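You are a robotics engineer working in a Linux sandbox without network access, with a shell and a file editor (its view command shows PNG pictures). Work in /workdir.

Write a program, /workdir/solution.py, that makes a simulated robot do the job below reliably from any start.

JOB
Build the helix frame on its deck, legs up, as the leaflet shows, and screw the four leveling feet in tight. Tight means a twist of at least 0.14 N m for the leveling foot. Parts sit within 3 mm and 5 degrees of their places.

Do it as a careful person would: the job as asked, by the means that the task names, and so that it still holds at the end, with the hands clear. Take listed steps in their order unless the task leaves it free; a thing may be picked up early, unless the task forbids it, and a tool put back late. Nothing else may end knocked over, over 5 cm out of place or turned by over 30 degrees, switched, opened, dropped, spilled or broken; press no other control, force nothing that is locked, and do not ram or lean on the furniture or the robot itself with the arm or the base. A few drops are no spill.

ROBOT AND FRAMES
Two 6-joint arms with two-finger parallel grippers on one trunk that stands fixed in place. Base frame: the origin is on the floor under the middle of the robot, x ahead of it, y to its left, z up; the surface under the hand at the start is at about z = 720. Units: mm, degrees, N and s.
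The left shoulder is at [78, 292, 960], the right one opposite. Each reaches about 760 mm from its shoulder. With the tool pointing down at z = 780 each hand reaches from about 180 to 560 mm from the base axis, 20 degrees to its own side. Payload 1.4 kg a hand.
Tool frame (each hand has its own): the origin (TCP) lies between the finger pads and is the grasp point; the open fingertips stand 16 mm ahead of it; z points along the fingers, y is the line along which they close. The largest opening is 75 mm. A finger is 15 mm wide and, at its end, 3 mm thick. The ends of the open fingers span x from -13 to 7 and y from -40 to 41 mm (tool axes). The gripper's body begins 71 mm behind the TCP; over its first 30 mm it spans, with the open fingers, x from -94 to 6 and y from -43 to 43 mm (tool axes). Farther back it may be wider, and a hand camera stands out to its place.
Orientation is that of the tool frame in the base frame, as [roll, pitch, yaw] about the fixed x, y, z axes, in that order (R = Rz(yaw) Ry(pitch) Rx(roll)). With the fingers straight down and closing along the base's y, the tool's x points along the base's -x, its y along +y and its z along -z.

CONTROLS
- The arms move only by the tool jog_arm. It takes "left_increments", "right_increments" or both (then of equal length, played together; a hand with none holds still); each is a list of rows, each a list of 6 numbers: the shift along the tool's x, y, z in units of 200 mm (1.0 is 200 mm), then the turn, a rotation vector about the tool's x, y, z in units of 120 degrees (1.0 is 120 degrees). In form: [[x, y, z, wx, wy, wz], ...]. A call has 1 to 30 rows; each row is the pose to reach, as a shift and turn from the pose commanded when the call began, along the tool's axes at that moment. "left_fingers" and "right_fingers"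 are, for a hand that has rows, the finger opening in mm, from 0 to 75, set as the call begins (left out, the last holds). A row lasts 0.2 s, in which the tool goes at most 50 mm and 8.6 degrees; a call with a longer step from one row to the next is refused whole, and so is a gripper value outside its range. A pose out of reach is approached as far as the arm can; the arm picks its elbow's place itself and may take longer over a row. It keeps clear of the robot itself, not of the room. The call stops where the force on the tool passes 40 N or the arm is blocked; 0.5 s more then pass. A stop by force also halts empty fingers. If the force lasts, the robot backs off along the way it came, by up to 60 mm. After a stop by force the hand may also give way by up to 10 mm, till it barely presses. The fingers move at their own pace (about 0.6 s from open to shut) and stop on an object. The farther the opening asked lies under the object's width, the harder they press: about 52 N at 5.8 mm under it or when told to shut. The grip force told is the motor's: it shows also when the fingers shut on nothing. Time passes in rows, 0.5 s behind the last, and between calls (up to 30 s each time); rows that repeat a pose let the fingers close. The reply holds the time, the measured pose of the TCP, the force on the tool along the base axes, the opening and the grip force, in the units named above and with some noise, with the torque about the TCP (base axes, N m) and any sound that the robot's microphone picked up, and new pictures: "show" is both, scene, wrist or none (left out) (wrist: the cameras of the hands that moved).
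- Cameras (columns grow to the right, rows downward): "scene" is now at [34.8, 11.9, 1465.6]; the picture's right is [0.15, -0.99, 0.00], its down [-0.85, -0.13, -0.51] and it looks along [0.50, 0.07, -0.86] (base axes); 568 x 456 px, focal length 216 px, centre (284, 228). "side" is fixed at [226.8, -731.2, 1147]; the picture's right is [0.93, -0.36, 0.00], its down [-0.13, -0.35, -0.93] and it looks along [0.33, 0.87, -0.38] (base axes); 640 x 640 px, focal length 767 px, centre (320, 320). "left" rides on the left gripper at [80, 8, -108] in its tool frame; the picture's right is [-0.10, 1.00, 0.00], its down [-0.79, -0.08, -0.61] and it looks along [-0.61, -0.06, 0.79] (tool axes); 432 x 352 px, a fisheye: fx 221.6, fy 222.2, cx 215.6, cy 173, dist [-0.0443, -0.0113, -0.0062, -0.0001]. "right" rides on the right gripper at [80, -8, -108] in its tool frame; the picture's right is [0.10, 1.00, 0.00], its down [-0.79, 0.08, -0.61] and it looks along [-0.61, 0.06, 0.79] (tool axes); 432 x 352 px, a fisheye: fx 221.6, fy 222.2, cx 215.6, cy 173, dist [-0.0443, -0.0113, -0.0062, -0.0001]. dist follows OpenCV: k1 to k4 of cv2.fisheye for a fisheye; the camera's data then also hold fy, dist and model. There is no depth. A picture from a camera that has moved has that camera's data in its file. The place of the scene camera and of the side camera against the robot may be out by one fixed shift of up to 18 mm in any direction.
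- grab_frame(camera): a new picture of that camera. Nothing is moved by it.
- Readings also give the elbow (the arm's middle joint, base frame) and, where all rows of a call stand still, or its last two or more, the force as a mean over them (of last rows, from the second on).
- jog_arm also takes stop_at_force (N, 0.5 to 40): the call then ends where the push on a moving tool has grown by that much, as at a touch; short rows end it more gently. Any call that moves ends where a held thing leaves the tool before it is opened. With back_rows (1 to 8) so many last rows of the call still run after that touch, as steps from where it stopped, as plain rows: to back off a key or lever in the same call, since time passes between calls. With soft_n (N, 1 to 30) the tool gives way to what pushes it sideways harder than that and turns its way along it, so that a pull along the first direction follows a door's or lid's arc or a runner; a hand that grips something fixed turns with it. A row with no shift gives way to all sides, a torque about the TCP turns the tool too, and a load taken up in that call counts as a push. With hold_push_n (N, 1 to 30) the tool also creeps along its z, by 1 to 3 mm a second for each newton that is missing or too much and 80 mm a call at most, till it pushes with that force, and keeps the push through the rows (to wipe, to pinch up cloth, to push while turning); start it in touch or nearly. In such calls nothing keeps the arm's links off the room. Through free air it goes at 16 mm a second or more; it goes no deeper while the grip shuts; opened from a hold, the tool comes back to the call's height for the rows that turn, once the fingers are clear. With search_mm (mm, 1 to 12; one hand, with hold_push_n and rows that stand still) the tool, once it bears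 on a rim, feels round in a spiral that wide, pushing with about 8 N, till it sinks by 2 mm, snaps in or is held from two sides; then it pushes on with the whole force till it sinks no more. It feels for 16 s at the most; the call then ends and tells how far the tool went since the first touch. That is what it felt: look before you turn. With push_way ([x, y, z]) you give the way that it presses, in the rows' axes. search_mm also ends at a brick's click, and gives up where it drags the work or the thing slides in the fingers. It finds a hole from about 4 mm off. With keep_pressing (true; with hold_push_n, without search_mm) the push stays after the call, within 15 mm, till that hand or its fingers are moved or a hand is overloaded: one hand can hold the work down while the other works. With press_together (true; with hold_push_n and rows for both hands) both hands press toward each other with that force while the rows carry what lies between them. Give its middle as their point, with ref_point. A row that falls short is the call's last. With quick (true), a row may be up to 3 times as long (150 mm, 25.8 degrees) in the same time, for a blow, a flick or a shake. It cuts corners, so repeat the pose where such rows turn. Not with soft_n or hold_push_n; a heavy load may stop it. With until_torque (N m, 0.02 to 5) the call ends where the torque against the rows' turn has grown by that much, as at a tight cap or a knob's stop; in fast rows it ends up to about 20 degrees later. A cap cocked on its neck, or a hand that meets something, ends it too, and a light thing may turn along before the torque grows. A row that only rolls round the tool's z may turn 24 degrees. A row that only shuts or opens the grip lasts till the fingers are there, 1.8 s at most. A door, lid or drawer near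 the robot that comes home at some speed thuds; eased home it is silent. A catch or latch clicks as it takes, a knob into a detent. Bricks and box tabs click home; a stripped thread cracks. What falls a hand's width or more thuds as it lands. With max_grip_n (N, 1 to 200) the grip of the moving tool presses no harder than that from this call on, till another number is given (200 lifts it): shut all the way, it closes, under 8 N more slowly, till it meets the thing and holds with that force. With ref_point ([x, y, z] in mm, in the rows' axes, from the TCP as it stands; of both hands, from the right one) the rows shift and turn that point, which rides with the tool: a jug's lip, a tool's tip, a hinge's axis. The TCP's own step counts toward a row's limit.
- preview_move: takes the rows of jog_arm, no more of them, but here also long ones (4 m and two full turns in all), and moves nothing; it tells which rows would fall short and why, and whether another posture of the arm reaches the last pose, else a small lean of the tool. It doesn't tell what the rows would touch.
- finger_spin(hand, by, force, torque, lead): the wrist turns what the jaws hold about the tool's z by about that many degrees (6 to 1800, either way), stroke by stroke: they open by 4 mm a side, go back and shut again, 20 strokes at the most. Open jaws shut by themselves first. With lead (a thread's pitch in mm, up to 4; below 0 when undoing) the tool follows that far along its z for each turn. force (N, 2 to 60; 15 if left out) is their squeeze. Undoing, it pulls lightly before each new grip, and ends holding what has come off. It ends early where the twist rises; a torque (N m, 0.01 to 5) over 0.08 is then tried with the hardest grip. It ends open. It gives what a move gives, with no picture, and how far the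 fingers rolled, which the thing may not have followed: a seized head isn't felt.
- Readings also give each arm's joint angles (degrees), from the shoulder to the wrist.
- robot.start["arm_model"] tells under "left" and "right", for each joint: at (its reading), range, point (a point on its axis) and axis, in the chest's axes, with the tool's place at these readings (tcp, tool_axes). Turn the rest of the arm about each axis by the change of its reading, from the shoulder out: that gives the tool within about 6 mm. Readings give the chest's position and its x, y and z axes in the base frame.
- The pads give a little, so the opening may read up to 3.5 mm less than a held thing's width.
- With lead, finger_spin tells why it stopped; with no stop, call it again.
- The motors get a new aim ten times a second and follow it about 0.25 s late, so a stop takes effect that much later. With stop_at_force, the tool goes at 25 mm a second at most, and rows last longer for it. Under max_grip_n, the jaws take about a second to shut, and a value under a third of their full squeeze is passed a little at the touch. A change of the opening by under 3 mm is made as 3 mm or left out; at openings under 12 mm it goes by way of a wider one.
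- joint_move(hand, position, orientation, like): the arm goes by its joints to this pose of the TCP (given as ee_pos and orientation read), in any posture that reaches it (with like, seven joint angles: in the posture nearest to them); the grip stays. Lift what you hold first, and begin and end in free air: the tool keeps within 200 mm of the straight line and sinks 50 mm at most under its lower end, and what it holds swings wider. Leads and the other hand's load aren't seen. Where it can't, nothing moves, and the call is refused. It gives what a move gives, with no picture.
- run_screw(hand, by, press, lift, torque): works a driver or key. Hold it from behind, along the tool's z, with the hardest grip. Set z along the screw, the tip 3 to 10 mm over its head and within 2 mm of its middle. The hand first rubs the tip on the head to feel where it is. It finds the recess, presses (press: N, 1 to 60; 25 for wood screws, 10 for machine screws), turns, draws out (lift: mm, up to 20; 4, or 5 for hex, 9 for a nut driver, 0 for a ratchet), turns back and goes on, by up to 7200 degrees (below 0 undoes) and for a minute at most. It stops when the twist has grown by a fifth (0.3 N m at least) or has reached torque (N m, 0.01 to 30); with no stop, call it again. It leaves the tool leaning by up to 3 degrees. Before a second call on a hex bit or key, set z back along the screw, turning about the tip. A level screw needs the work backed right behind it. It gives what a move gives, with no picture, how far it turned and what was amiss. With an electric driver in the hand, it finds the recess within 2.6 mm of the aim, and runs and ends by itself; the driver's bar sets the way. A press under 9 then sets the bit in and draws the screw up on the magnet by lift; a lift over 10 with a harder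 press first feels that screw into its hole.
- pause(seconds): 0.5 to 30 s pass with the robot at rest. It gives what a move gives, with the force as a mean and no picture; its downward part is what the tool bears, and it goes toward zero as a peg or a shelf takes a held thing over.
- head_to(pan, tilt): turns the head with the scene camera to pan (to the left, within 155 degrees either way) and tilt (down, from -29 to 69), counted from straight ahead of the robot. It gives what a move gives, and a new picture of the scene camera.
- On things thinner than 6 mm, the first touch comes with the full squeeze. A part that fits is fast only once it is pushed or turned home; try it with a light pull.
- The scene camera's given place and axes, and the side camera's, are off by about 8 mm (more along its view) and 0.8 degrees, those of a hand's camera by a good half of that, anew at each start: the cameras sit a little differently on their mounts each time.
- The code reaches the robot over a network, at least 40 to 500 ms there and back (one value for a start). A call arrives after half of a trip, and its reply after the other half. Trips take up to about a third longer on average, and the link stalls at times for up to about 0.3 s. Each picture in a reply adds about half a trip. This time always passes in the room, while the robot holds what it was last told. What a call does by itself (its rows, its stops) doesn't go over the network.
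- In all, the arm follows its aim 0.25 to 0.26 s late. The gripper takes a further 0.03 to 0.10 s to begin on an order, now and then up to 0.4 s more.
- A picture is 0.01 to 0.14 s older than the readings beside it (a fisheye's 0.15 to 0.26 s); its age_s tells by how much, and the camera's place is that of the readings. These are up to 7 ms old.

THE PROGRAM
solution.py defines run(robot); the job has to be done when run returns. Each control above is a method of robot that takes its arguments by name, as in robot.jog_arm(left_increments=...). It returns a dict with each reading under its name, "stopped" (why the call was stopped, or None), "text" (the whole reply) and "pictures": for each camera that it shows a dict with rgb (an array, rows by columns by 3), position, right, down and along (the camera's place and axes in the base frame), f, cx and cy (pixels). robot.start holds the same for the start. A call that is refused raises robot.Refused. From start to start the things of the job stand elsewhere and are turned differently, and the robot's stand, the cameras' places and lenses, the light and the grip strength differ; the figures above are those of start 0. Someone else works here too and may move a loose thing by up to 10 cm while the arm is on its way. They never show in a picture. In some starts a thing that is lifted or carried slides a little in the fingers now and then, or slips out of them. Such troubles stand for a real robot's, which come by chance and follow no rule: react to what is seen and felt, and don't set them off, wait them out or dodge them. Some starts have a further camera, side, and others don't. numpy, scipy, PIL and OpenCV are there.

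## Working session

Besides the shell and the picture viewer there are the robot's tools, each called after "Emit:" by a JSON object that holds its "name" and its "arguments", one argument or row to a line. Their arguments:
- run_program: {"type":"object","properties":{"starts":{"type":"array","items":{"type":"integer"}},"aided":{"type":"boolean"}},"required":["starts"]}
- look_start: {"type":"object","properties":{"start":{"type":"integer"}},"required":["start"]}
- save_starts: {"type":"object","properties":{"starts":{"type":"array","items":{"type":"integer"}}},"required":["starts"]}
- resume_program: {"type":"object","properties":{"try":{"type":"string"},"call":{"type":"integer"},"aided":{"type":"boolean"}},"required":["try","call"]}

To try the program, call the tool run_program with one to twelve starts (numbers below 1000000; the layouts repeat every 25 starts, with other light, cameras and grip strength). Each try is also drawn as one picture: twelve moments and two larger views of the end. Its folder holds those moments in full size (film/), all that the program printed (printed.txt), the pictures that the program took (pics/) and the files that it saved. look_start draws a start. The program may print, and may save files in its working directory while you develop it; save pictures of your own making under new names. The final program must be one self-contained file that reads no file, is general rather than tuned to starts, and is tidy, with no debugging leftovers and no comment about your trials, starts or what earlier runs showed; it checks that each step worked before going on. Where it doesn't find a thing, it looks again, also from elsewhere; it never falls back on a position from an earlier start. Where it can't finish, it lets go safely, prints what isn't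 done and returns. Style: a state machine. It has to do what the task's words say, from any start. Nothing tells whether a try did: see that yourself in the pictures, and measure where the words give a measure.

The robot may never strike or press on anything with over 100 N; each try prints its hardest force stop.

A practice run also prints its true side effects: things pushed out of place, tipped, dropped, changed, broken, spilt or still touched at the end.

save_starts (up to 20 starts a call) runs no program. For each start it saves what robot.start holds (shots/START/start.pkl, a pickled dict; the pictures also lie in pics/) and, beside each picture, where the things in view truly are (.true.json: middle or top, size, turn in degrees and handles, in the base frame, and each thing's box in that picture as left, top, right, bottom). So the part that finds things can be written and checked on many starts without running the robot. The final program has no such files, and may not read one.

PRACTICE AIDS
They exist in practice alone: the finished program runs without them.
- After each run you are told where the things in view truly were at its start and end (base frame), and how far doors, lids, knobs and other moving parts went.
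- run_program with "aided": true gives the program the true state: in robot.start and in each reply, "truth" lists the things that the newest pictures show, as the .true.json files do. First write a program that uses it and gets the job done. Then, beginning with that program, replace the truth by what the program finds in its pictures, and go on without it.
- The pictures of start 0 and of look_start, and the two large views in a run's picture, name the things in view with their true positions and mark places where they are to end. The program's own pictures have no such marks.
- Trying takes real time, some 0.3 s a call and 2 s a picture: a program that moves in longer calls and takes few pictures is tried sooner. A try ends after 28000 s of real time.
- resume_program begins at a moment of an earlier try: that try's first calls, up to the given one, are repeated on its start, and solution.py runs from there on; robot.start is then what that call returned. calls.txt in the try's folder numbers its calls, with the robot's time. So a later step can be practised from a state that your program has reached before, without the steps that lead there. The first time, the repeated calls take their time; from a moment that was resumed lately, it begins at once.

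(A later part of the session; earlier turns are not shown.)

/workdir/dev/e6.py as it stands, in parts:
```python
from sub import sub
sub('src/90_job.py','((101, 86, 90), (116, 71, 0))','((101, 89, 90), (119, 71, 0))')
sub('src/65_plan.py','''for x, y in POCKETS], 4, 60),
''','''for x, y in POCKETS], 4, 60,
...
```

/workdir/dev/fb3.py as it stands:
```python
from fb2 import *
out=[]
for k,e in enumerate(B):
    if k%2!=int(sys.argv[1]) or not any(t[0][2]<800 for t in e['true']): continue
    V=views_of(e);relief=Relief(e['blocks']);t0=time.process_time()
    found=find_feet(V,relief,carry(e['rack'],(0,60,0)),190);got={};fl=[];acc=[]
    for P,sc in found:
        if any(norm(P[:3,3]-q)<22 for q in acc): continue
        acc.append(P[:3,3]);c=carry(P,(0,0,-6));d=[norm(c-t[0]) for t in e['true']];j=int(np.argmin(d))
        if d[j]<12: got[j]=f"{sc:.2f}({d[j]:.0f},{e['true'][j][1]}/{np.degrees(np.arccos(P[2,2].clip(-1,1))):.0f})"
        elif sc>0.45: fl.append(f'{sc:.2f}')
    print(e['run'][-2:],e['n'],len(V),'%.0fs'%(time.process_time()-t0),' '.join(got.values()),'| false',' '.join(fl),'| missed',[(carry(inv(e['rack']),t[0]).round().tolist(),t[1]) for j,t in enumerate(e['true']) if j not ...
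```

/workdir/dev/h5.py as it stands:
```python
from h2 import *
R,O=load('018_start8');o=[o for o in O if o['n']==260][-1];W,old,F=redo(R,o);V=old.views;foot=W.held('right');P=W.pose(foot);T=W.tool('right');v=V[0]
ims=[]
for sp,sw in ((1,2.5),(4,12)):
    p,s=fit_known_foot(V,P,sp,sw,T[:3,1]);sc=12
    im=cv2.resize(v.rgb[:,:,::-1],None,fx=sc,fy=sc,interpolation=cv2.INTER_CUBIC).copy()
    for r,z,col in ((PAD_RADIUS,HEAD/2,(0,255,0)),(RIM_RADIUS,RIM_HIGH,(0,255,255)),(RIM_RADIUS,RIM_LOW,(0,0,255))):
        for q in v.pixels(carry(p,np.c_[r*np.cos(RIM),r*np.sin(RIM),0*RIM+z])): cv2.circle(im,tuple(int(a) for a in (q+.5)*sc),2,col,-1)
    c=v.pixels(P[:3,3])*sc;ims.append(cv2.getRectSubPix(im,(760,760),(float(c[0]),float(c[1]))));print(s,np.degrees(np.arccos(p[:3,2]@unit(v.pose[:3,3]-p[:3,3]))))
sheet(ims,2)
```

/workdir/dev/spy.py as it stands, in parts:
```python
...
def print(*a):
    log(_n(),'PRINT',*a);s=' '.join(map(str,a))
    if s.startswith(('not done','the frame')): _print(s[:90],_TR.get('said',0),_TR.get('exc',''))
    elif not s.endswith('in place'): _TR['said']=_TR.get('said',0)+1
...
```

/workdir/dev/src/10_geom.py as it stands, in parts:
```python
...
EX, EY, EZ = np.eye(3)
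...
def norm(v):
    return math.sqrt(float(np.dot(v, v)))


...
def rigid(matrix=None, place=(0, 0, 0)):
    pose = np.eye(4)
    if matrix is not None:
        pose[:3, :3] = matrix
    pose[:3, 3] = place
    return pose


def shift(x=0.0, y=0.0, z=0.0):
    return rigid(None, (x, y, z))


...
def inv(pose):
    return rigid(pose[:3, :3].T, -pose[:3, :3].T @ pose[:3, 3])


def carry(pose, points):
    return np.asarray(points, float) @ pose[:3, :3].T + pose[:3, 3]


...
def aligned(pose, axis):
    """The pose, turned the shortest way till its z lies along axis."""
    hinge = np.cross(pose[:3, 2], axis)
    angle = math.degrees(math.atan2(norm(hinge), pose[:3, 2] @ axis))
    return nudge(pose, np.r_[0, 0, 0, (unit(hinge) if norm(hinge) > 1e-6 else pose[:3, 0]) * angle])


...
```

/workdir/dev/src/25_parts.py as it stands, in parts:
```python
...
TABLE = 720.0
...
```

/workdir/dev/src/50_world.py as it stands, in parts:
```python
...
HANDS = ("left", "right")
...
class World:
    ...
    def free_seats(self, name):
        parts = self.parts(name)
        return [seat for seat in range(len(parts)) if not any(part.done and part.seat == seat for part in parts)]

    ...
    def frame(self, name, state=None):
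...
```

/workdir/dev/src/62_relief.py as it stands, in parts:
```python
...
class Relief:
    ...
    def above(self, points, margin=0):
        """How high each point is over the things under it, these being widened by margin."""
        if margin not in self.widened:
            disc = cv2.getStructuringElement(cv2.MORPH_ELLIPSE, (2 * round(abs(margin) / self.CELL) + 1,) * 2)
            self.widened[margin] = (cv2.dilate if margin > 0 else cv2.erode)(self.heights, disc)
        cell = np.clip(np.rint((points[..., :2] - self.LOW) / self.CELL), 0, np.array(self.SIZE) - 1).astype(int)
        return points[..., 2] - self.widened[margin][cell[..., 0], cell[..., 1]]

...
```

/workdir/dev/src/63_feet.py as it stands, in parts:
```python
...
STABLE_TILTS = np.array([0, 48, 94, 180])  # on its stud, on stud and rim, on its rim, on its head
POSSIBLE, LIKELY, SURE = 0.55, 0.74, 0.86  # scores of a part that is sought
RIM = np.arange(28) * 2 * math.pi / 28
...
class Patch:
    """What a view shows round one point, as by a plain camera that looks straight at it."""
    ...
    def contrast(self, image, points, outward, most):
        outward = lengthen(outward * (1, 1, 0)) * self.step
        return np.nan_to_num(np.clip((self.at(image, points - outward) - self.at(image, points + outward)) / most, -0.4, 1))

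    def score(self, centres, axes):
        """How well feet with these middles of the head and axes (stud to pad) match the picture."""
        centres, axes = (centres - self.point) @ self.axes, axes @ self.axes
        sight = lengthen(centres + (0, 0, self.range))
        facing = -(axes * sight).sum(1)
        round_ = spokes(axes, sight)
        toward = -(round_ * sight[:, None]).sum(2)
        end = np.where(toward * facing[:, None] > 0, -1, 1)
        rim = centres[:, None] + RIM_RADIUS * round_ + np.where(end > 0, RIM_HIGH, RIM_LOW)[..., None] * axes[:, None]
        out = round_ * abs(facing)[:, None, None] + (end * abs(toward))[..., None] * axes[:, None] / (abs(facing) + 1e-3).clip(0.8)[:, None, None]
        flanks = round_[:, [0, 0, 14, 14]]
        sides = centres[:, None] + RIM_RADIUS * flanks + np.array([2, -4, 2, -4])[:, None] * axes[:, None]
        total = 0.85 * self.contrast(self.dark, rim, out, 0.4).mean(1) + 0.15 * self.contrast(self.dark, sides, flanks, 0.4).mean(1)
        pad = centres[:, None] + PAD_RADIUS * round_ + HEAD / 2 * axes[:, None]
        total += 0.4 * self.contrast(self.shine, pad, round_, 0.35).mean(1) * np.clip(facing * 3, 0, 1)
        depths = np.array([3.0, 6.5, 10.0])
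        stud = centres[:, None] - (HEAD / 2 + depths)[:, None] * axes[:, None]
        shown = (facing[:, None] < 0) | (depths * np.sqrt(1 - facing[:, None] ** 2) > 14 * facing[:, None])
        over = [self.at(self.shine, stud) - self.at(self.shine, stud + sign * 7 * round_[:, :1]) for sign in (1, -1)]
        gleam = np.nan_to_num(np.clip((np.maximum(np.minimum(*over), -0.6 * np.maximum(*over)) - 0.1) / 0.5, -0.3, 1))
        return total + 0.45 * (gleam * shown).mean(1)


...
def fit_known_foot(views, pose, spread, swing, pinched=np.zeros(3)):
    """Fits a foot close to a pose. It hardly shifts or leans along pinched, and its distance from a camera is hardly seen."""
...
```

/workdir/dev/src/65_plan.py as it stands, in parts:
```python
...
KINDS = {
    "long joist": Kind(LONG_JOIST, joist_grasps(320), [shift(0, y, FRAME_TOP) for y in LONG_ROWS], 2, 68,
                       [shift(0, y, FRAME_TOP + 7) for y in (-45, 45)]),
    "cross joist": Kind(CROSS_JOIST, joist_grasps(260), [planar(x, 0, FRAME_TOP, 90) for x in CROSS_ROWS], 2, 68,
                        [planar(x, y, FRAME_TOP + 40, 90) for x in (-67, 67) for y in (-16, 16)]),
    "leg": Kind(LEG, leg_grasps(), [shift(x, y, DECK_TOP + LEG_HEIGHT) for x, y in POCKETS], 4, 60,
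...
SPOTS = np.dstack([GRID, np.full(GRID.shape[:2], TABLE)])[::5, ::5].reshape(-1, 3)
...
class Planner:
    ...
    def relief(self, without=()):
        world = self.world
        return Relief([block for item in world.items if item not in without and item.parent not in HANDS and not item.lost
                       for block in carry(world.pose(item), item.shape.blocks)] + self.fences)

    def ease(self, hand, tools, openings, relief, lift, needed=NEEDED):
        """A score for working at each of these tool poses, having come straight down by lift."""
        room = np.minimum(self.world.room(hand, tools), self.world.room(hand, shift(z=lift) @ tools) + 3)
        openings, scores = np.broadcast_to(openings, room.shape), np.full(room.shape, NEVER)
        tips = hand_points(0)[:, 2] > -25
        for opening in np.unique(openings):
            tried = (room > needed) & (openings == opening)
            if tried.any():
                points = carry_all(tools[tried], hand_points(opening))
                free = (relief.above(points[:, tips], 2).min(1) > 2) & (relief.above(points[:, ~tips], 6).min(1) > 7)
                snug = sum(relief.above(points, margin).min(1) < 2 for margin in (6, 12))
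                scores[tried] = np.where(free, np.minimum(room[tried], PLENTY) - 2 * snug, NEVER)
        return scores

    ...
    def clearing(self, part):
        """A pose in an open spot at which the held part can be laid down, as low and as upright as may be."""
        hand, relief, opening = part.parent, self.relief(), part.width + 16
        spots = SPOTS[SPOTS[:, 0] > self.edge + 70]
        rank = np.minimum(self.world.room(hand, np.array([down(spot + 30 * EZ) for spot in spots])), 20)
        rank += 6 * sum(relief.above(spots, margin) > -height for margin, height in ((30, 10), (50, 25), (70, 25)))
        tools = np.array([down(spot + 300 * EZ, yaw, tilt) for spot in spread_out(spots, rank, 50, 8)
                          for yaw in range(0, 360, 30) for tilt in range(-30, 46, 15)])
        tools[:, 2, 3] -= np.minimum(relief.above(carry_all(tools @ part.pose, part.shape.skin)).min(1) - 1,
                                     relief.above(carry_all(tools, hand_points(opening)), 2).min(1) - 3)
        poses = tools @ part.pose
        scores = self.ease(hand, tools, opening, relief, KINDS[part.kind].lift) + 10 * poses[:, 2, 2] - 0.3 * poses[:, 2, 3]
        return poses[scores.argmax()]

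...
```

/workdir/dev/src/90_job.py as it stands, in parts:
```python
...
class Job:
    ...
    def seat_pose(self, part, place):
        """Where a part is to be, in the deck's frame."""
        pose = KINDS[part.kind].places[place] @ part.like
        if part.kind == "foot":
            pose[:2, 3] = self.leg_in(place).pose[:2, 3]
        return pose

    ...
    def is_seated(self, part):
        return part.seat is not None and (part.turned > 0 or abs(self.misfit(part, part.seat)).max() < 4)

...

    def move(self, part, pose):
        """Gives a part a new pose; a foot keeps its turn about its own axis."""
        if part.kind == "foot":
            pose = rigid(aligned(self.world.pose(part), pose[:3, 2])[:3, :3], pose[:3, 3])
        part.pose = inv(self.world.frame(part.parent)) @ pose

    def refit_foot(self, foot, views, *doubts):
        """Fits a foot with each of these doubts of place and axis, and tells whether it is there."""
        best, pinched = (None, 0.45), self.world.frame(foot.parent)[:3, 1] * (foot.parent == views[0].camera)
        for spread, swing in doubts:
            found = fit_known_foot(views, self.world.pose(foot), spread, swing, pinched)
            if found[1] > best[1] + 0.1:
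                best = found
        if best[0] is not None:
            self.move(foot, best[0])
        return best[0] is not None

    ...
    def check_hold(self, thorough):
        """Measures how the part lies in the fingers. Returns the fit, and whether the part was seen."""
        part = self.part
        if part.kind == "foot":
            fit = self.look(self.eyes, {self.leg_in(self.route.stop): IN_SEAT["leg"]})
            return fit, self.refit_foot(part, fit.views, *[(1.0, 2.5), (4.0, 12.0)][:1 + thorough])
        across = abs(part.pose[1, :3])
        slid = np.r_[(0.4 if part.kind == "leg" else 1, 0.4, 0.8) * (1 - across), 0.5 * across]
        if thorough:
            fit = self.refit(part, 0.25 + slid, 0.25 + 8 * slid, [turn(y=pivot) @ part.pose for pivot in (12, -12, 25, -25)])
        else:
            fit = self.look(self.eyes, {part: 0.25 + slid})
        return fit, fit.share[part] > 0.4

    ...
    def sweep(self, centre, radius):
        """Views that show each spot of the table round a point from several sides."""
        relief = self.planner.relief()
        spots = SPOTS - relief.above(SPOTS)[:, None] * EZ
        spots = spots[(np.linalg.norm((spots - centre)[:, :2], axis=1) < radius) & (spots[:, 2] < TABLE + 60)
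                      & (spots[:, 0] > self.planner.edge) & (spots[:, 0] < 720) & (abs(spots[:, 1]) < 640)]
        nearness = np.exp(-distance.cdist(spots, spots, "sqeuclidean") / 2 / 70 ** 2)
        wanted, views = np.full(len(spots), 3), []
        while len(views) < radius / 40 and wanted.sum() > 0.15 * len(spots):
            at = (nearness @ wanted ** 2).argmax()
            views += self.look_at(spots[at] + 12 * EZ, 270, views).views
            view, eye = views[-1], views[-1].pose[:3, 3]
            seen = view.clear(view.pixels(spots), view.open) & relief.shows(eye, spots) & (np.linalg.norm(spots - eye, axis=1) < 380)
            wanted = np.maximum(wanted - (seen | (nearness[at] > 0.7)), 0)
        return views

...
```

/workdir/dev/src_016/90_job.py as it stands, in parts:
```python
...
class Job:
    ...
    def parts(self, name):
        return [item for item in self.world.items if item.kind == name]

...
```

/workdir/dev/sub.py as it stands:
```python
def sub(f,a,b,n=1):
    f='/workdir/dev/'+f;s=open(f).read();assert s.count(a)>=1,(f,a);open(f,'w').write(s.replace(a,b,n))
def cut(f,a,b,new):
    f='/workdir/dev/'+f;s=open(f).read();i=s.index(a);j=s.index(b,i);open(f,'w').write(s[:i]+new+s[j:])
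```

View /tmp/a.png

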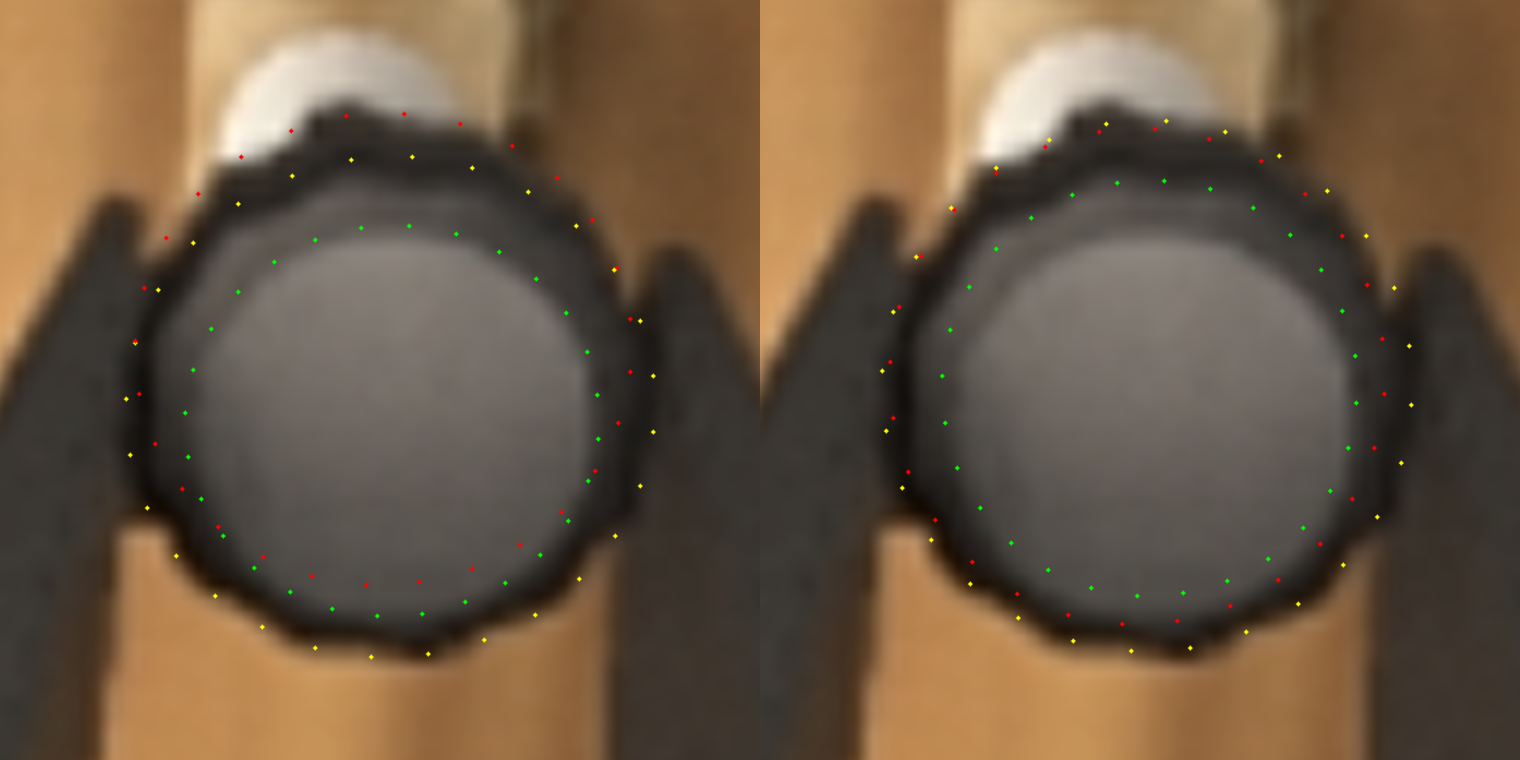

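```bash
cd /workdir/dev; cat >> h5.py <<'E'
pt=Patch(v,P[:3,3]);oc=Patch.contrast
def c(self,*a):
    r=oc(self,*a);print('  ',r.mean().round(2),(r[0]*10).round().astype(int).tolist());return r
ps=[fit_known_foot(V,P,sp,sw,T[:3,1])[0] for sp,sw in ((1,2.5),(4,12))]
Patch.contrast=c
for p in ps: print(pt.score(p[None,:3,3],p[None,:3,2]),pt.seen,pt.step)
E
python3 h5.py
```

```text
1.0131559639513723 19.00192196400548
1.1893765497253908 4.39679492462553
   0.57 [0, 0, 10, 10, 10, 10, 10, 10, 10, 10, 10, 0, 0, 0, 0, 0, 0, 10, 10, 10, 10, 10, 10, 10, 0, 0, 0, 0]
   0.0 [0, 0, 0, 0]
   0.72 [0, 0, 10, 10, 10, 10, 10, 10, 9, 8, 7, 8, 0, 0, 10, 10, 10, 10, 10, 10, 10, 10, 10, 10, 10, 0, 0, 0]
[0.77] 0.7634567901234568 1.0
   0.57 [10, 10, 10, 10, 10, 10, 10, 10, 0, 0, 0, 0, 0, 0, 10, 10, 10, 10, 10, 10, 10, 0, 0, 0, 0, 0, 0, 10]
   1.0 [10, 10, 10, 10]
   0.68 [8, 10, 10, 10, 10, 10, 10, 10, 10, 0, 0, 0, 10, 10, 10, 10, 9, 5, 5, 6, 8, 10, 0, 0, 0, 0, 10, 10]
[0.91] 0.7634567901234568 1.0
```

```bash
cd /workdir/dev; cat > e1.py <<'E'
from sub import *
sub('src/63_feet.py','''        total = 0.85 * self.contrast(self.dark, rim, out, 0.4).mean(1) + 0.15 * self.contrast(self.dark, sides, flanks, 0.4).mean(1)
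''','''        total = self.contrast(self.dark, rim, out, 0.4).mean(1)
        total += 0.2 * (1 - facing ** 2) * (self.contrast(self.dark, sides, flanks, 0.4).mean(1) - total)
''')
E
python3 e1.py; python3 h5.py | head -2; sed -n 1,12p fb2.py | cut -c1-220; (python3 fb3.py 0 > /tmp/f0.txt 2>&1 & python3 fb3.py 1 > /tmp/f1.txt 2>&1; wait); cat /tmp/f0.txt /tmp/f1.txt | cut -c1-200
```

```text
1.120882603745874 16.20443282727653
1.1763385936791344 17.098383950625642
"""candidates of the feet benchmark"""
from rp import *
import time
B=pickle.load(open('fb.pkl','rb'));rec=functools.lru_cache(1)(records)
def views_of(e):
    R=rec(e['run']);V=[]
    for (cam,c),pose,o in e['views']:
        W,v,F=state(R,o);v[0].pose=pose;V+=v[:1]
    return V
def crop(v,P,w=60,sc=2):
    c=v.pixels(P[:3,3]);s=v.focal[0]/norm(P[:3,3]-v.pose[:3,3]);n=int(w*s)
    im=cv2.resize(cv2.getRectSubPix(np.ascontiguousarray(v.rgb[:,:,::-1]),(n,n),(float(c[0]),float(c[1]))),(96,96),interpolation=cv2.INTER_CUBIC);return im
51 7 4 2s 1.21(1,180/179) 1.16(1,0/1) 1.00(1,0/1) 0.93(1,180/177) | false 0.50 | missed []
51 214 4 2s 1.21(1,180/179) 1.17(1,0/1) 1.02(0,0/0) 0.93(0,180/178) | false 0.50 0.49 0.45 | missed []
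52 7 4 2s 1.21(1,0/2) 1.09(1,0/2) 1.08(1,0/2) 1.04(1,94/93) | false 0.75 0.60 0.52 0.49 0.48 0.48 | missed []
52 79 4 2s 1.22(1,0/1) 1.08(0,0/1) 1.06(1,0/0) 1.05(1,94/95) | false 0.85 0.59 0.54 0.51 0.47 | missed []
53 7 4 2s 1.27(2,0/0) 1.15(2,0/1) 1.08(2,0/1) 0.99(1,0/1) | false 0.45 | missed []
53 451 7 3s 1.25(3,0/2) 1.17(3,0/1) | false 0.51 0.48 0.47 | missed []
54 7 4 2s 1.29(2,180/179) 1.20(2,0/3) 1.16(2,94/94) 1.12(2,180/180) | false 0.57 0.53 0.47 | missed []
54 193 4 3s 1.19(2,0/0) 1.15(2,95/95) 1.15(1,180/177) 0.77(2,95/93) | false 0.71 0.69 0.66 0.64 0.58 0.52 0.51 0.45 | missed []
55 7 4 2s 1.22(4,180/178) 1.19(2,0/1) 0.95(3,48/47) 0.90(1,0/0) | false 0.66 0.48 0.47 | missed []
55 112 4 2s 1.24(5,180/178) 1.19(3,0/1) 0.97(3,48/46) 0.90(1,0/3) | false 0.68 0.62 0.49 0.47 0.45 | missed []
57 7 4 2s 1.08(2,0/1) 1.06(2,0/0) 1.03(2,0/1) 0.93(1,47/46) | false 0.46 | missed []
57 192 4 3s 1.11(3,0/1) 1.09(2,0/2) 1.01(3,0/0) | false 0.72 0.70 0.60 0.55 0.53 0.51 0.46 0.45 | missed [([-129.0, -131.0, 11.0], 48)]
60 7 4 2s 1.20(2,164/177) 1.10(4,48/49) 1.07(2,0/1) 0.99(2,0/2) | false 0.64 0.50 0.49 0.47 | missed []
60 221 4 3s 1.17(2,180/180) 1.12(3,48/47) 1.07(2,0/1) 0.98(3,0/1) | false 0.70 0.64 0.61 0.60 0.57 0.57 0.48 0.47 0.47 0.47 | missed []
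67 7 4 2s 1.14(2,0/1) 1.06(1,0/3) 1.01(2,180/179) 1.00(1,180/177) | false 0.46 | missed []
67 237 7 3s 1.15(0,0/1) 1.09(0,0/1) 0.84(0,180/179) 0.79(4,180/180) | false 0.72 0.69 0.64 0.54 0.52 0.47 | missed []
70 7 4 2s 1.24(4,0/1) 1.16(2,0/2) 1.14(3,0/1) 1.04(3,0/2) | false 0.56 0.53 0.50 | missed []
72 7 4 2s 1.26(2,0/1) 1.00(1,180/179) 0.98(1,0/1) 0.91(1,180/178) | false 0.59 0.49 0.46 | missed []
72 234 4 2s 1.18(1,0/1) 1.01(2,0/2) 0.67(5,94/177) | false 0.60 0.60 0.56 0.54 0.52 0.49 0.47 | missed [([-93.0, 120.0, 13.0], 180)]
75 7 4 2s 1.15(1,0/0) 1.13(1,0/0) 1.05(1,0/0) 0.91(1,0/1) | false 0.56 0.55 0.50 | missed []
75 436 4 3s 1.15(2,0/0) | false 0.71 0.66 0.65 0.64 0.60 0.56 0.52 0.51 0.50 0.46 0.45 | missed []
51 202 4 2s 1.21(1,180/180) 1.16(2,0/1) 1.01(1,0/1) 0.96(1,180/177) | false 0.56 0.47 0.46 | missed []
51 228 4 2s 1.21(2,180/180) 1.10(1,0/1) 1.01(0,0/1) 0.96(4,180/165) | false 0.50 0.48 0.48 | missed []
52 37 4 2s 1.21(1,0/1) 1.08(1,94/94) 1.07(0,0/1) 1.07(2,0/10) | false 0.86 0.57 0.52 0.51 0.46 0.45 | missed []
52 89 4 2s 1.22(1,0/1) 1.07(1,0/1) 1.06(1,0/2) 1.04(1,94/94) | false 0.82 0.57 0.53 0.53 0.52 | missed []
53 212 4 3s 1.24(4,0/2) 1.15(3,0/1) 1.12(3,0/1) 1.02(3,0/0) | false 0.68 0.57 0.53 0.50 0.48 0.45 | missed []
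53 554 7 3s  | false 0.59 0.56 0.53 | missed [([-183.0, 377.0, 22.0], 180)]
54 181 4 3s 1.24(2,180/179) 1.20(2,0/1) 1.16(2,95/94) 1.12(2,180/180) | false 0.71 0.65 0.65 0.65 0.58 0.53 0.50 0.47 0.47 0.46 0.45 | missed []
54 212 4 3s 1.17(2,0/1) 1.13(2,95/94) 1.11(2,95/94) 0.77(3,95/94) | false 0.69 0.67 0.64 0.61 0.59 0.59 0.53 0.47 0.47 | missed []
55 102 4 2s 1.22(5,180/178) 1.18(3,0/1) 0.94(2,0/2) 0.91(4,48/49) | false 0.72 0.63 0.48 | missed []
55 122 4 3s 1.24(5,180/179) 1.19(3,0/2) 0.97(4,48/45) 0.93(1,0/2) | false 0.67 0.60 0.49 | missed []
57 179 4 3s 1.10(3,0/1) 1.06(2,0/1) 1.03(3,0/3) 0.94(3,47/46) | false 0.75 0.72 0.63 0.56 0.50 0.49 0.48 | missed []
58 7 4 2s 1.25(1,180/180) 1.24(1,180/179) 1.16(1,0/0) 1.02(1,0/1) | false 0.59 0.51 0.50 0.48 0.45 0.45 | missed []
60 208 4 3s 1.20(2,164/177) 1.11(3,48/47) 1.07(3,0/2) 0.97(3,0/3) | false 0.69 0.62 0.62 0.58 0.56 0.56 0.56 0.48 0.48 0.47 | missed []
60 235 4 2s 1.12(1,180/179) 1.06(3,0/1) 1.03(2,0/3) | false 1.10 0.69 0.68 0.62 0.60 0.57 0.57 0.49 0.49 0.48 0.46 | missed [([109.0, 26.0, 17.0], 48)]
67 214 4 3s 1.12(0,0/1) 1.08(0,0/1) 0.99(1,180/178) 0.86(1,180/178) | false 0.70 0.60 0.57 0.55 0.48 0.48 | missed []
67 254 4 2s 1.11(0,0/1) 1.11(0,0/1) 1.05(2,180/176) 0.98(4,180/179) | false 0.69 0.61 0.56 0.49 0.48 0.47 | missed []
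70 210 4 3s 1.24(2,0/1) 1.19(4,0/0) 1.12(3,0/1) 1.03(2,0/1) | false 0.56 0.52 0.48 0.48 0.46 | missed []
72 219 4 2s 1.15(1,0/1) 1.01(2,0/0) 1.01(0,180/179) 0.84(1,180/178) | false 0.63 0.59 0.58 0.55 0.52 0.51 0.50 0.48 0.45 | missed []
72 266 7 3s 1.21(1,0/1) 1.01(2,0/1) | false 0.64 0.55 0.54 0.53 0.51 0.46 | missed [([-93.0, 120.0, 13.0], 180), ([-63.0, 120.0, 15.0], 94)]
75 188 4 3s 1.20(1,0/1) 1.15(1,0/0) 1.14(0,0/2) 0.93(1,0/1) | false 0.71 0.64 0.58 0.56 0.55 0.52 0.51 0.51 | missed []
```

```bash
cd /workdir/dev; cat > e1.py <<'E'
from sub import *
sub('src/63_feet.py','0.55, 0.74, 0.86','0.55, 0.75, 0.9')
cut('src/90_job.py','    def move(self, part, pose):','    def refit_foot','''    def move(self, part, pose):
        """Gives a part a new pose. A foot keeps its turn about its own axis, and is noted if it stands in a leg."""
        world = self.world
        if part.kind == "foot" and part.parent not in HANDS:
            offs = carry(inv(world.frame("deck")), pose[:3, 3]) - np.array(KINDS["foot"].seats)[:, :3, 3] + 2.5 * EZ
            part.seat = next((seat for seat in world.free_seats("foot") if abs(offs[seat]).max() < 7 and pose[2, 2] > 0.9), None)
            if part.seat is not None:
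                part.parent, part.target, part.pose = "deck", part.seat, shift(z=offs[part.seat, 2] - 2.5) @ self.seat_pose(part, part.seat)
                return
        if part.kind == "foot":
            pose = rigid(aligned(world.pose(part), pose[:3, 2])[:3, :3], pose[:3, 3])
        part.pose = inv(world.frame(part.parent)) @ pose

''')
sub('src/90_job.py','(part.turned > 0 or abs(self.misfit','(part.kind == "foot" or abs(self.misfit')
sub('src/90_job.py','''            return fit, self.refit_foot(part, fit.views, *[(1.0, 2.5), (4.0, 12.0)][:1 + thorough])''',
'''            return fit, self.refit_foot(part, fit.views, *[(1.0, 2.5), (4.0, 12.0 if part.parent in self.eyes else 3.0)][:1 + thorough])''')
sub('src/65_plan.py','''        spots = SPOTS[SPOTS[:, 0] > self.edge + 70]
''','''        spots = self.table(-70)
''')
sub('src/65_plan.py','''    def ease(self''','''    def table(self, margin):
        """The spots from this far before the table's edge to this far beside the racks."""
        sides = [y for item in self.world.parts("rack") for y in carry(self.world.pose(item), item.shape.skin)[:, 1]]
        return SPOTS[(SPOTS[:, 0] > self.edge - margin) & (SPOTS[:, 1] > min(sides) - margin - 70) & (SPOTS[:, 1] < max(sides) + margin + 70)]

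    def ease(self''')
sub('src/65_plan.py','"""The spots from this far before the table\'s edge to this far beside the racks."""','"""The spots that are on the table, or no farther than margin off it. It goes on a little beside the racks."""')
sub('src/90_job.py','''        relief = self.planner.relief()
        spots = SPOTS - relief.above(SPOTS)[:, None] * EZ
        spots = spots[(np.linalg.norm((spots - centre)[:, :2], axis=1) < radius) & (spots[:, 2] < TABLE + 60)
                      & (spots[:, 0] > self.planner.edge) & (spots[:, 0] < 720) & (abs(spots[:, 1]) < 640)]
''','''        relief, spots = self.planner.relief(), self.planner.table(20)
        spots = spots - relief.above(spots)[:, None] * EZ
        spots = spots[(np.linalg.norm((spots - centre)[:, :2], axis=1) < radius) & (spots[:, 2] < TABLE + 60) & (spots[:, 0] < 720)]
''')
E
python3 e1.py; for s in 16 17 22; do echo == $s; grep -E "PRINT|  ! |DROP|EXC" ../runs/018_start$s/log.txt | cut -c1-110 | tail -n +1 | grep -v "joist . is"; done
```

```text
== 16
69 PRINT the long joist has slid in the fingers
154 DROP [449.8 96.0 892.6]
154 PRINT the leg has slipped out of the fingers
174 PRINT no leg can be taken
188 PRINT the leg is not where it was
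208 PRINT no leg can be taken
222 PRINT the leg is not where it was
242 PRINT no leg can be taken
243 PRINT not done: 4 x leg, 4 x foot
== 17
62 PRINT leg 3 is in place
70 DROP [566.0 -294.2 871.9]
70 PRINT the leg has slipped out of the fingers
114 PRINT leg 1 is in place
133 PRINT leg 2 is in place
160 PRINT no leg can be taken
169 PRINT no leg can be taken
178 PRINT no leg can be taken
187 PRINT the leg is not where it was
188 PRINT not done: 1 x leg, 4 x foot
== 22
16 PRINT the deck is not where it was
60   ! joint_move stopped (right hand): the arm was blocked; the commanded pose is now the measured one ['the 
63   ! jog_arm None ['stops so far: 1']
64   ! jog_arm None ['stops so far: 1']
66   ! jog_arm None ['stops so far: 1']
67   ! jog_arm None ['stops so far: 1']
68   ! jog_arm None ['stops so far: 1']
70   ! jog_arm None ['stops so far: 1']
71   ! jog_arm None ['stops so far: 1']
72   ! jog_arm None ['stops so far: 1']
73   ! jog_arm None ['stops so far: 1']
74   ! jog_arm None ['stops so far: 1']
76   ! jog_arm None ['stops so far: 1']
77   ! jog_arm None ['stops so far: 1']
78   ! jog_arm None ['stops so far: 1']
79   ! jog_arm None ['stops so far: 1']
80   ! jog_arm None ['stops so far: 1']
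82   ! jog_arm None ['stops so far: 1']
83   ! jog_arm None ['stops so far: 1']
86   ! jog_arm None ['stops so far: 1']
86 PRINT the leg didn't go home
87   ! jog_arm None ['stops so far: 1']
88   ! joint_move None ['stops so far: 1']
89   ! jog_arm None ['stops so far: 1']
90   ! joint_move None ['stops so far: 1']
91   ! jog_arm None ['stops so far: 1']
92   ! joint_move None ['stops so far: 1']
96   ! jog_arm None ['stops so far: 1']
97   ! jog_arm None ['stops so far: 1']
99   ! jog_arm None ['stops so far: 1']
100   ! jog_arm None ['stops so far: 1']
101   ! jog_arm None ['stops so far: 1']
103   ! jog_arm None ['stops so far: 1']
104   ! jog_arm None ['stops so far: 1']
105   ! jog_arm None ['stops so far: 1']
106   ! jog_arm None ['stops so far: 1']
107   ! jog_arm None ['stops so far: 1']
109   ! jog_arm None ['stops so far: 1']
110   ! jog_arm None ['stops so far: 1']
111   ! jog_arm None ['stops so far: 1']
112   ! jog_arm None ['stops so far: 1']
113   ! jog_arm None ['stops so far: 1']
115   ! jog_arm None ['stops so far: 1']
118   ! jog_arm None ['stops so far: 1']
118 PRINT the leg didn't go home
119   ! jog_arm None ['stops so far: 1']
120   ! joint_move None ['stops so far: 1']
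121   ! jog_arm None ['stops so far: 1']
122   ! jog_arm None ['stops so far: 1']
123   ! joint_move stopped (right hand): the arm was blocked; the commanded pose is now the measured one ['the
126   ! jog_arm None ['stops so far: 2']
127   ! jog_arm None ['stops so far: 2']
129   ! jog_arm None ['stops so far: 2']
130   ! jog_arm None ['stops so far: 2']
131   ! jog_arm None ['stops so far: 2']
133   ! jog_arm None ['stops so far: 2']
134   ! jog_arm None ['stops so far: 2']
135   ! jog_arm None ['stops so far: 2']
136   ! jog_arm None ['stops so far: 2']
137   ! jog_arm None ['stops so far: 2']
139   ! jog_arm None ['stops so far: 2']
140   ! jog_arm None ['stops so far: 2']
141   ! jog_arm None ['stops so far: 2']
142   ! jog_arm None ['stops so far: 2']
143   ! jog_arm None ['stops so far: 2']
145   ! jog_arm None ['stops so far: 2']
148   ! jog_arm None ['stops so far: 2']
148 PRINT the leg didn't go home
149   ! jog_arm None ['stops so far: 2']
150   ! joint_move None ['stops so far: 2']
151   ! jog_arm None ['stops so far: 2']
152   ! joint_move None ['stops so far: 2']
153   ! jog_arm None ['stops so far: 2']
156   ! jog_arm None ['stops so far: 2']
158   ! jog_arm None ['stops so far: 2']
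159   ! jog_arm None ['stops so far: 2']
160   ! jog_arm None ['stops so far: 2']
161   ! jog_arm None ['stops so far: 2']
163   ! jog_arm None ['stops so far: 2']
164   ! jog_arm None ['stops so far: 2']
165   ! jog_arm None ['stops so far: 2']
166   ! jog_arm None ['stops so far: 2']
167   ! jog_arm None ['stops so far: 2']
169   ! jog_arm None ['stops so far: 2']
170   ! jog_arm None ['stops so far: 2']
171   ! jog_arm None ['stops so far: 2']
172   ! jog_arm None ['stops so far: 2']
173   ! jog_arm None ['stops so far: 2']
175   ! jog_arm None ['stops so far: 2']
178   ! jog_arm None ['stops so far: 2']
178 PRINT the leg didn't go home
179   ! jog_arm None ['stops so far: 2']
180   ! joint_move None ['stops so far: 2']
181   ! jog_arm None ['stops so far: 2']
182   ! joint_move None ['stops so far: 2']
183   ! jog_arm None ['stops so far: 2']
184   ! joint_move stopped (right hand): the arm was blocked; the commanded pose is now the measured one ['the
188   ! jog_arm None ['stops so far: 3']
189   ! jog_arm None ['stops so far: 3']
191   ! jog_arm None ['stops so far: 3']
192   ! jog_arm None ['stops so far: 3']
193   ! jog_arm None ['stops so far: 3']
194   ! jog_arm None ['stops so far: 3']
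195   ! jog_arm None ['stops so far: 3']
197   ! jog_arm None ['stops so far: 3']
198   ! jog_arm None ['stops so far: 3']
199   ! jog_arm None ['stops so far: 3']
200   ! jog_arm None ['stops so far: 3']
201   ! jog_arm None ['stops so far: 3']
203   ! jog_arm None ['stops so far: 3']
204   ! jog_arm None ['stops so far: 3']
205   ! jog_arm None ['stops so far: 3']
206   ! jog_arm None ['stops so far: 3']
207   ! jog_arm None ['stops so far: 3']
209   ! jog_arm None ['stops so far: 3']
212   ! jog_arm None ['stops so far: 3']
212 PRINT the leg didn't go home
213   ! jog_arm None ['stops so far: 3']
214   ! joint_move None ['stops so far: 3']
215   ! jog_arm None ['stops so far: 3']
216   ! joint_move None ['stops so far: 3']
218   ! jog_arm None ['stops so far: 3']
219   ! jog_arm None ['stops so far: 3']
220   ! jog_arm None ['heard: thud, thud', 'stops so far: 3']
221   ! jog_arm None ['stops so far: 3']
222   ! jog_arm None ['stops so far: 3']
223   ! jog_arm None ['stops so far: 3']
224   ! jog_arm None ['stops so far: 3']
224 PRINT the leg is not where it was
225   ! jog_arm None ['stops so far: 3']
226   ! jog_arm None ['stops so far: 3']
227   ! jog_arm None ['stops so far: 3']
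228   ! jog_arm None ['stops so far: 3']
229   ! jog_arm None ['stops so far: 3']
230   ! jog_arm None ['stops so far: 3']
231   ! jog_arm None ['stops so far: 3']
232   ! jog_arm None ['stops so far: 3']
233   ! jog_arm None ['stops so far: 3']
234   ! jog_arm None ['stops so far: 3']
235   ! jog_arm None ['stops so far: 3']
236   ! jog_arm None ['stops so far: 3']
237   ! jog_arm None ['stops so far: 3']
238   ! jog_arm None ['stops so far: 3']
239   ! jog_arm None ['stops so far: 3']
240   ! jog_arm None ['stops so far: 3']
241   ! jog_arm None ['stops so far: 3']
242   ! jog_arm None ['stops so far: 3']
243   ! jog_arm None ['stops so far: 3']
245   ! jog_arm None ['stops so far: 3']
247   ! jog_arm None ['stops so far: 3']
248   ! jog_arm None ['stops so far: 3']
249   ! jog_arm None ['stops so far: 3']
252   ! jog_arm None ['stops so far: 3']
253   ! jog_arm None ['stops so far: 3']
254   ! jog_arm None ['stops so far: 3']
256   ! jog_arm None ['stops so far: 3']
257   ! jog_arm None ['stops so far: 3']
258   ! jog_arm None ['stops so far: 3']
259   ! jog_arm None ['stops so far: 3']
260   ! jog_arm None ['stops so far: 3']
261   ! jog_arm None ['stops so far: 3']
262   ! jog_arm None ['stops so far: 3']
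263   ! jog_arm None ['stops so far: 3']
264   ! jog_arm None ['stops so far: 3']
265   ! jog_arm None ['stops so far: 3']
266 PRINT the leg has slid in the fingers
267   ! jog_arm None ['stops so far: 3']
268   ! jog_arm None ['stops so far: 3']
269   ! jog_arm None ['stops so far: 3']
271   ! jog_arm None ['stops so far: 3']
273   ! jog_arm None ['stops so far: 3']
274   ! jog_arm None ['stops so far: 3']
275   ! jog_arm None ['stops so far: 3']
278   ! jog_arm None ['stops so far: 3']
279   ! jog_arm None ['stops so far: 3']
280   ! jog_arm None ['stops so far: 3']
282   ! jog_arm None ['stops so far: 3']
283   ! jog_arm None ['stops so far: 3']
284   ! jog_arm None ['stops so far: 3']
285   ! jog_arm None ['stops so far: 3']
286   ! jog_arm None ['stops so far: 3']
287   ! jog_arm None ['stops so far: 3']
288   ! jog_arm None ['stops so far: 3']
289   ! jog_arm None ['stops so far: 3']
290   ! jog_arm None ['stops so far: 3']
291   ! jog_arm None ['stops so far: 3']
292   ! jog_arm None ['stops so far: 3']
294   ! jog_arm None ['stops so far: 3']
295   ! jog_arm None ['stops so far: 3']
297   ! jog_arm None ['stops so far: 3']
298   ! jog_arm None ['stops so far: 3']
299   ! jog_arm None ['stops so far: 3']
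302   ! jog_arm None ['stops so far: 3']
303   ! jog_arm None ['stops so far: 3']
304   ! jog_arm None ['stops so far: 3']
306   ! jog_arm None ['stops so far: 3']
307   ! jog_arm None ['stops so far: 3']
308   ! jog_arm None ['stops so far: 3']
309   ! jog_arm None ['stops so far: 3']
310   ! jog_arm None ['stops so far: 3']
311   ! jog_arm None ['stops so far: 3']
312   ! jog_arm None ['stops so far: 3']
313   ! jog_arm None ['stops so far: 3']
314   ! jog_arm None ['stops so far: 3']
315   ! jog_arm None ['stops so far: 3']
317   ! jog_arm None ['stops so far: 3']
319   ! jog_arm None ['stops so far: 3']
320   ! jog_arm None ['stops so far: 3']
321   ! jog_arm None ['stops so far: 3']
324   ! jog_arm None ['stops so far: 3']
325   ! jog_arm None ['stops so far: 3']
326   ! jog_arm None ['stops so far: 3']
328   ! jog_arm None ['stops so far: 3']
329   ! jog_arm None ['stops so far: 3']
330   ! jog_arm None ['stops so far: 3']
331   ! jog_arm None ['stops so far: 3']
332   ! jog_arm None ['stops so far: 3']
333   ! jog_arm None ['stops so far: 3']
334   ! jog_arm None ['stops so far: 3']
335   ! jog_arm None ['stops so far: 3']
336   ! jog_arm None ['stops so far: 3']
337   ! jog_arm None ['stops so far: 3']
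339   ! jog_arm None ['stops so far: 3']
341   ! jog_arm None ['stops so far: 3']
342   ! jog_arm None ['stops so far: 3']
343   ! jog_arm None ['stops so far: 3']
346   ! jog_arm None ['stops so far: 3']
347   ! jog_arm None ['stops so far: 3']
348   ! jog_arm None ['stops so far: 3']
350   ! jog_arm None ['stops so far: 3']
351   ! jog_arm None ['stops so far: 3']
352   ! jog_arm None ['stops so far: 3']
353   ! jog_arm None ['stops so far: 3']
354   ! jog_arm None ['stops so far: 3']
355   ! jog_arm None ['stops so far: 3']
356   ! jog_arm None ['stops so far: 3']
357   ! jog_arm None ['stops so far: 3']
358   ! jog_arm None ['stops so far: 3']
359   ! jog_arm None ['stops so far: 3']
361   ! jog_arm None ['stops so far: 3']
363   ! jog_arm None ['stops so far: 3']
364   ! jog_arm None ['stops so far: 3']
365   ! jog_arm None ['stops so far: 3']
368   ! jog_arm None ['stops so far: 3']
369   ! jog_arm None ['stops so far: 3']
370   ! jog_arm None ['stops so far: 3']
371 PRINT leg 2 is in place
372   ! jog_arm None ['stops so far: 3']
373   ! jog_arm None ['stops so far: 3']
374   ! jog_arm None ['stops so far: 3']
375   ! jog_arm None ['stops so far: 3']
376   ! jog_arm None ['stops so far: 3']
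377   ! jog_arm None ['stops so far: 3']
378   ! jog_arm None ['stops so far: 3']
380   ! jog_arm None ['stops so far: 3']
382   ! jog_arm None ['stops so far: 3']
383   ! jog_arm None ['stops so far: 3']
384   ! jog_arm None ['stops so far: 3']
385   ! jog_arm None ['stops so far: 3']
387   ! jog_arm None ['stops so far: 3']
388   ! jog_arm None ['stops so far: 3']
391   ! jog_arm None ['stops so far: 3']
392   ! jog_arm None ['stops so far: 3']
393   ! jog_arm None ['stops so far: 3']
394 PRINT leg 1 is in place
395   ! jog_arm None ['stops so far: 3']
396   ! jog_arm None ['stops so far: 3']
397   ! jog_arm None ['stops so far: 3']
398   ! jog_arm None ['stops so far: 3']
399   ! jog_arm None ['stops so far: 3']
400   ! jog_arm None ['stops so far: 3']
401   ! jog_arm None ['stops so far: 3']
403   ! jog_arm None ['stops so far: 3']
405   ! jog_arm None ['stops so far: 3']
406   ! jog_arm None ['stops so far: 3']
407   ! jog_arm None ['stops so far: 3']
410   ! jog_arm None ['stops so far: 3']
411   ! jog_arm None ['stops so far: 3']
412   ! jog_arm None ['stops so far: 3']
413 PRINT leg 3 is in place
414   ! jog_arm None ['stops so far: 3']
415   ! jog_arm None ['stops so far: 3']
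416   ! jog_arm None ['stops so far: 3']
417   ! jog_arm None ['stops so far: 3']
418   ! jog_arm None ['stops so far: 3']
419   ! jog_arm None ['stops so far: 3']
420   ! jog_arm None ['stops so far: 3']
421   ! jog_arm None ['stops so far: 3']
422   ! jog_arm None ['stops so far: 3']
422 PRINT not done: 1 x leg, 4 x foot
```

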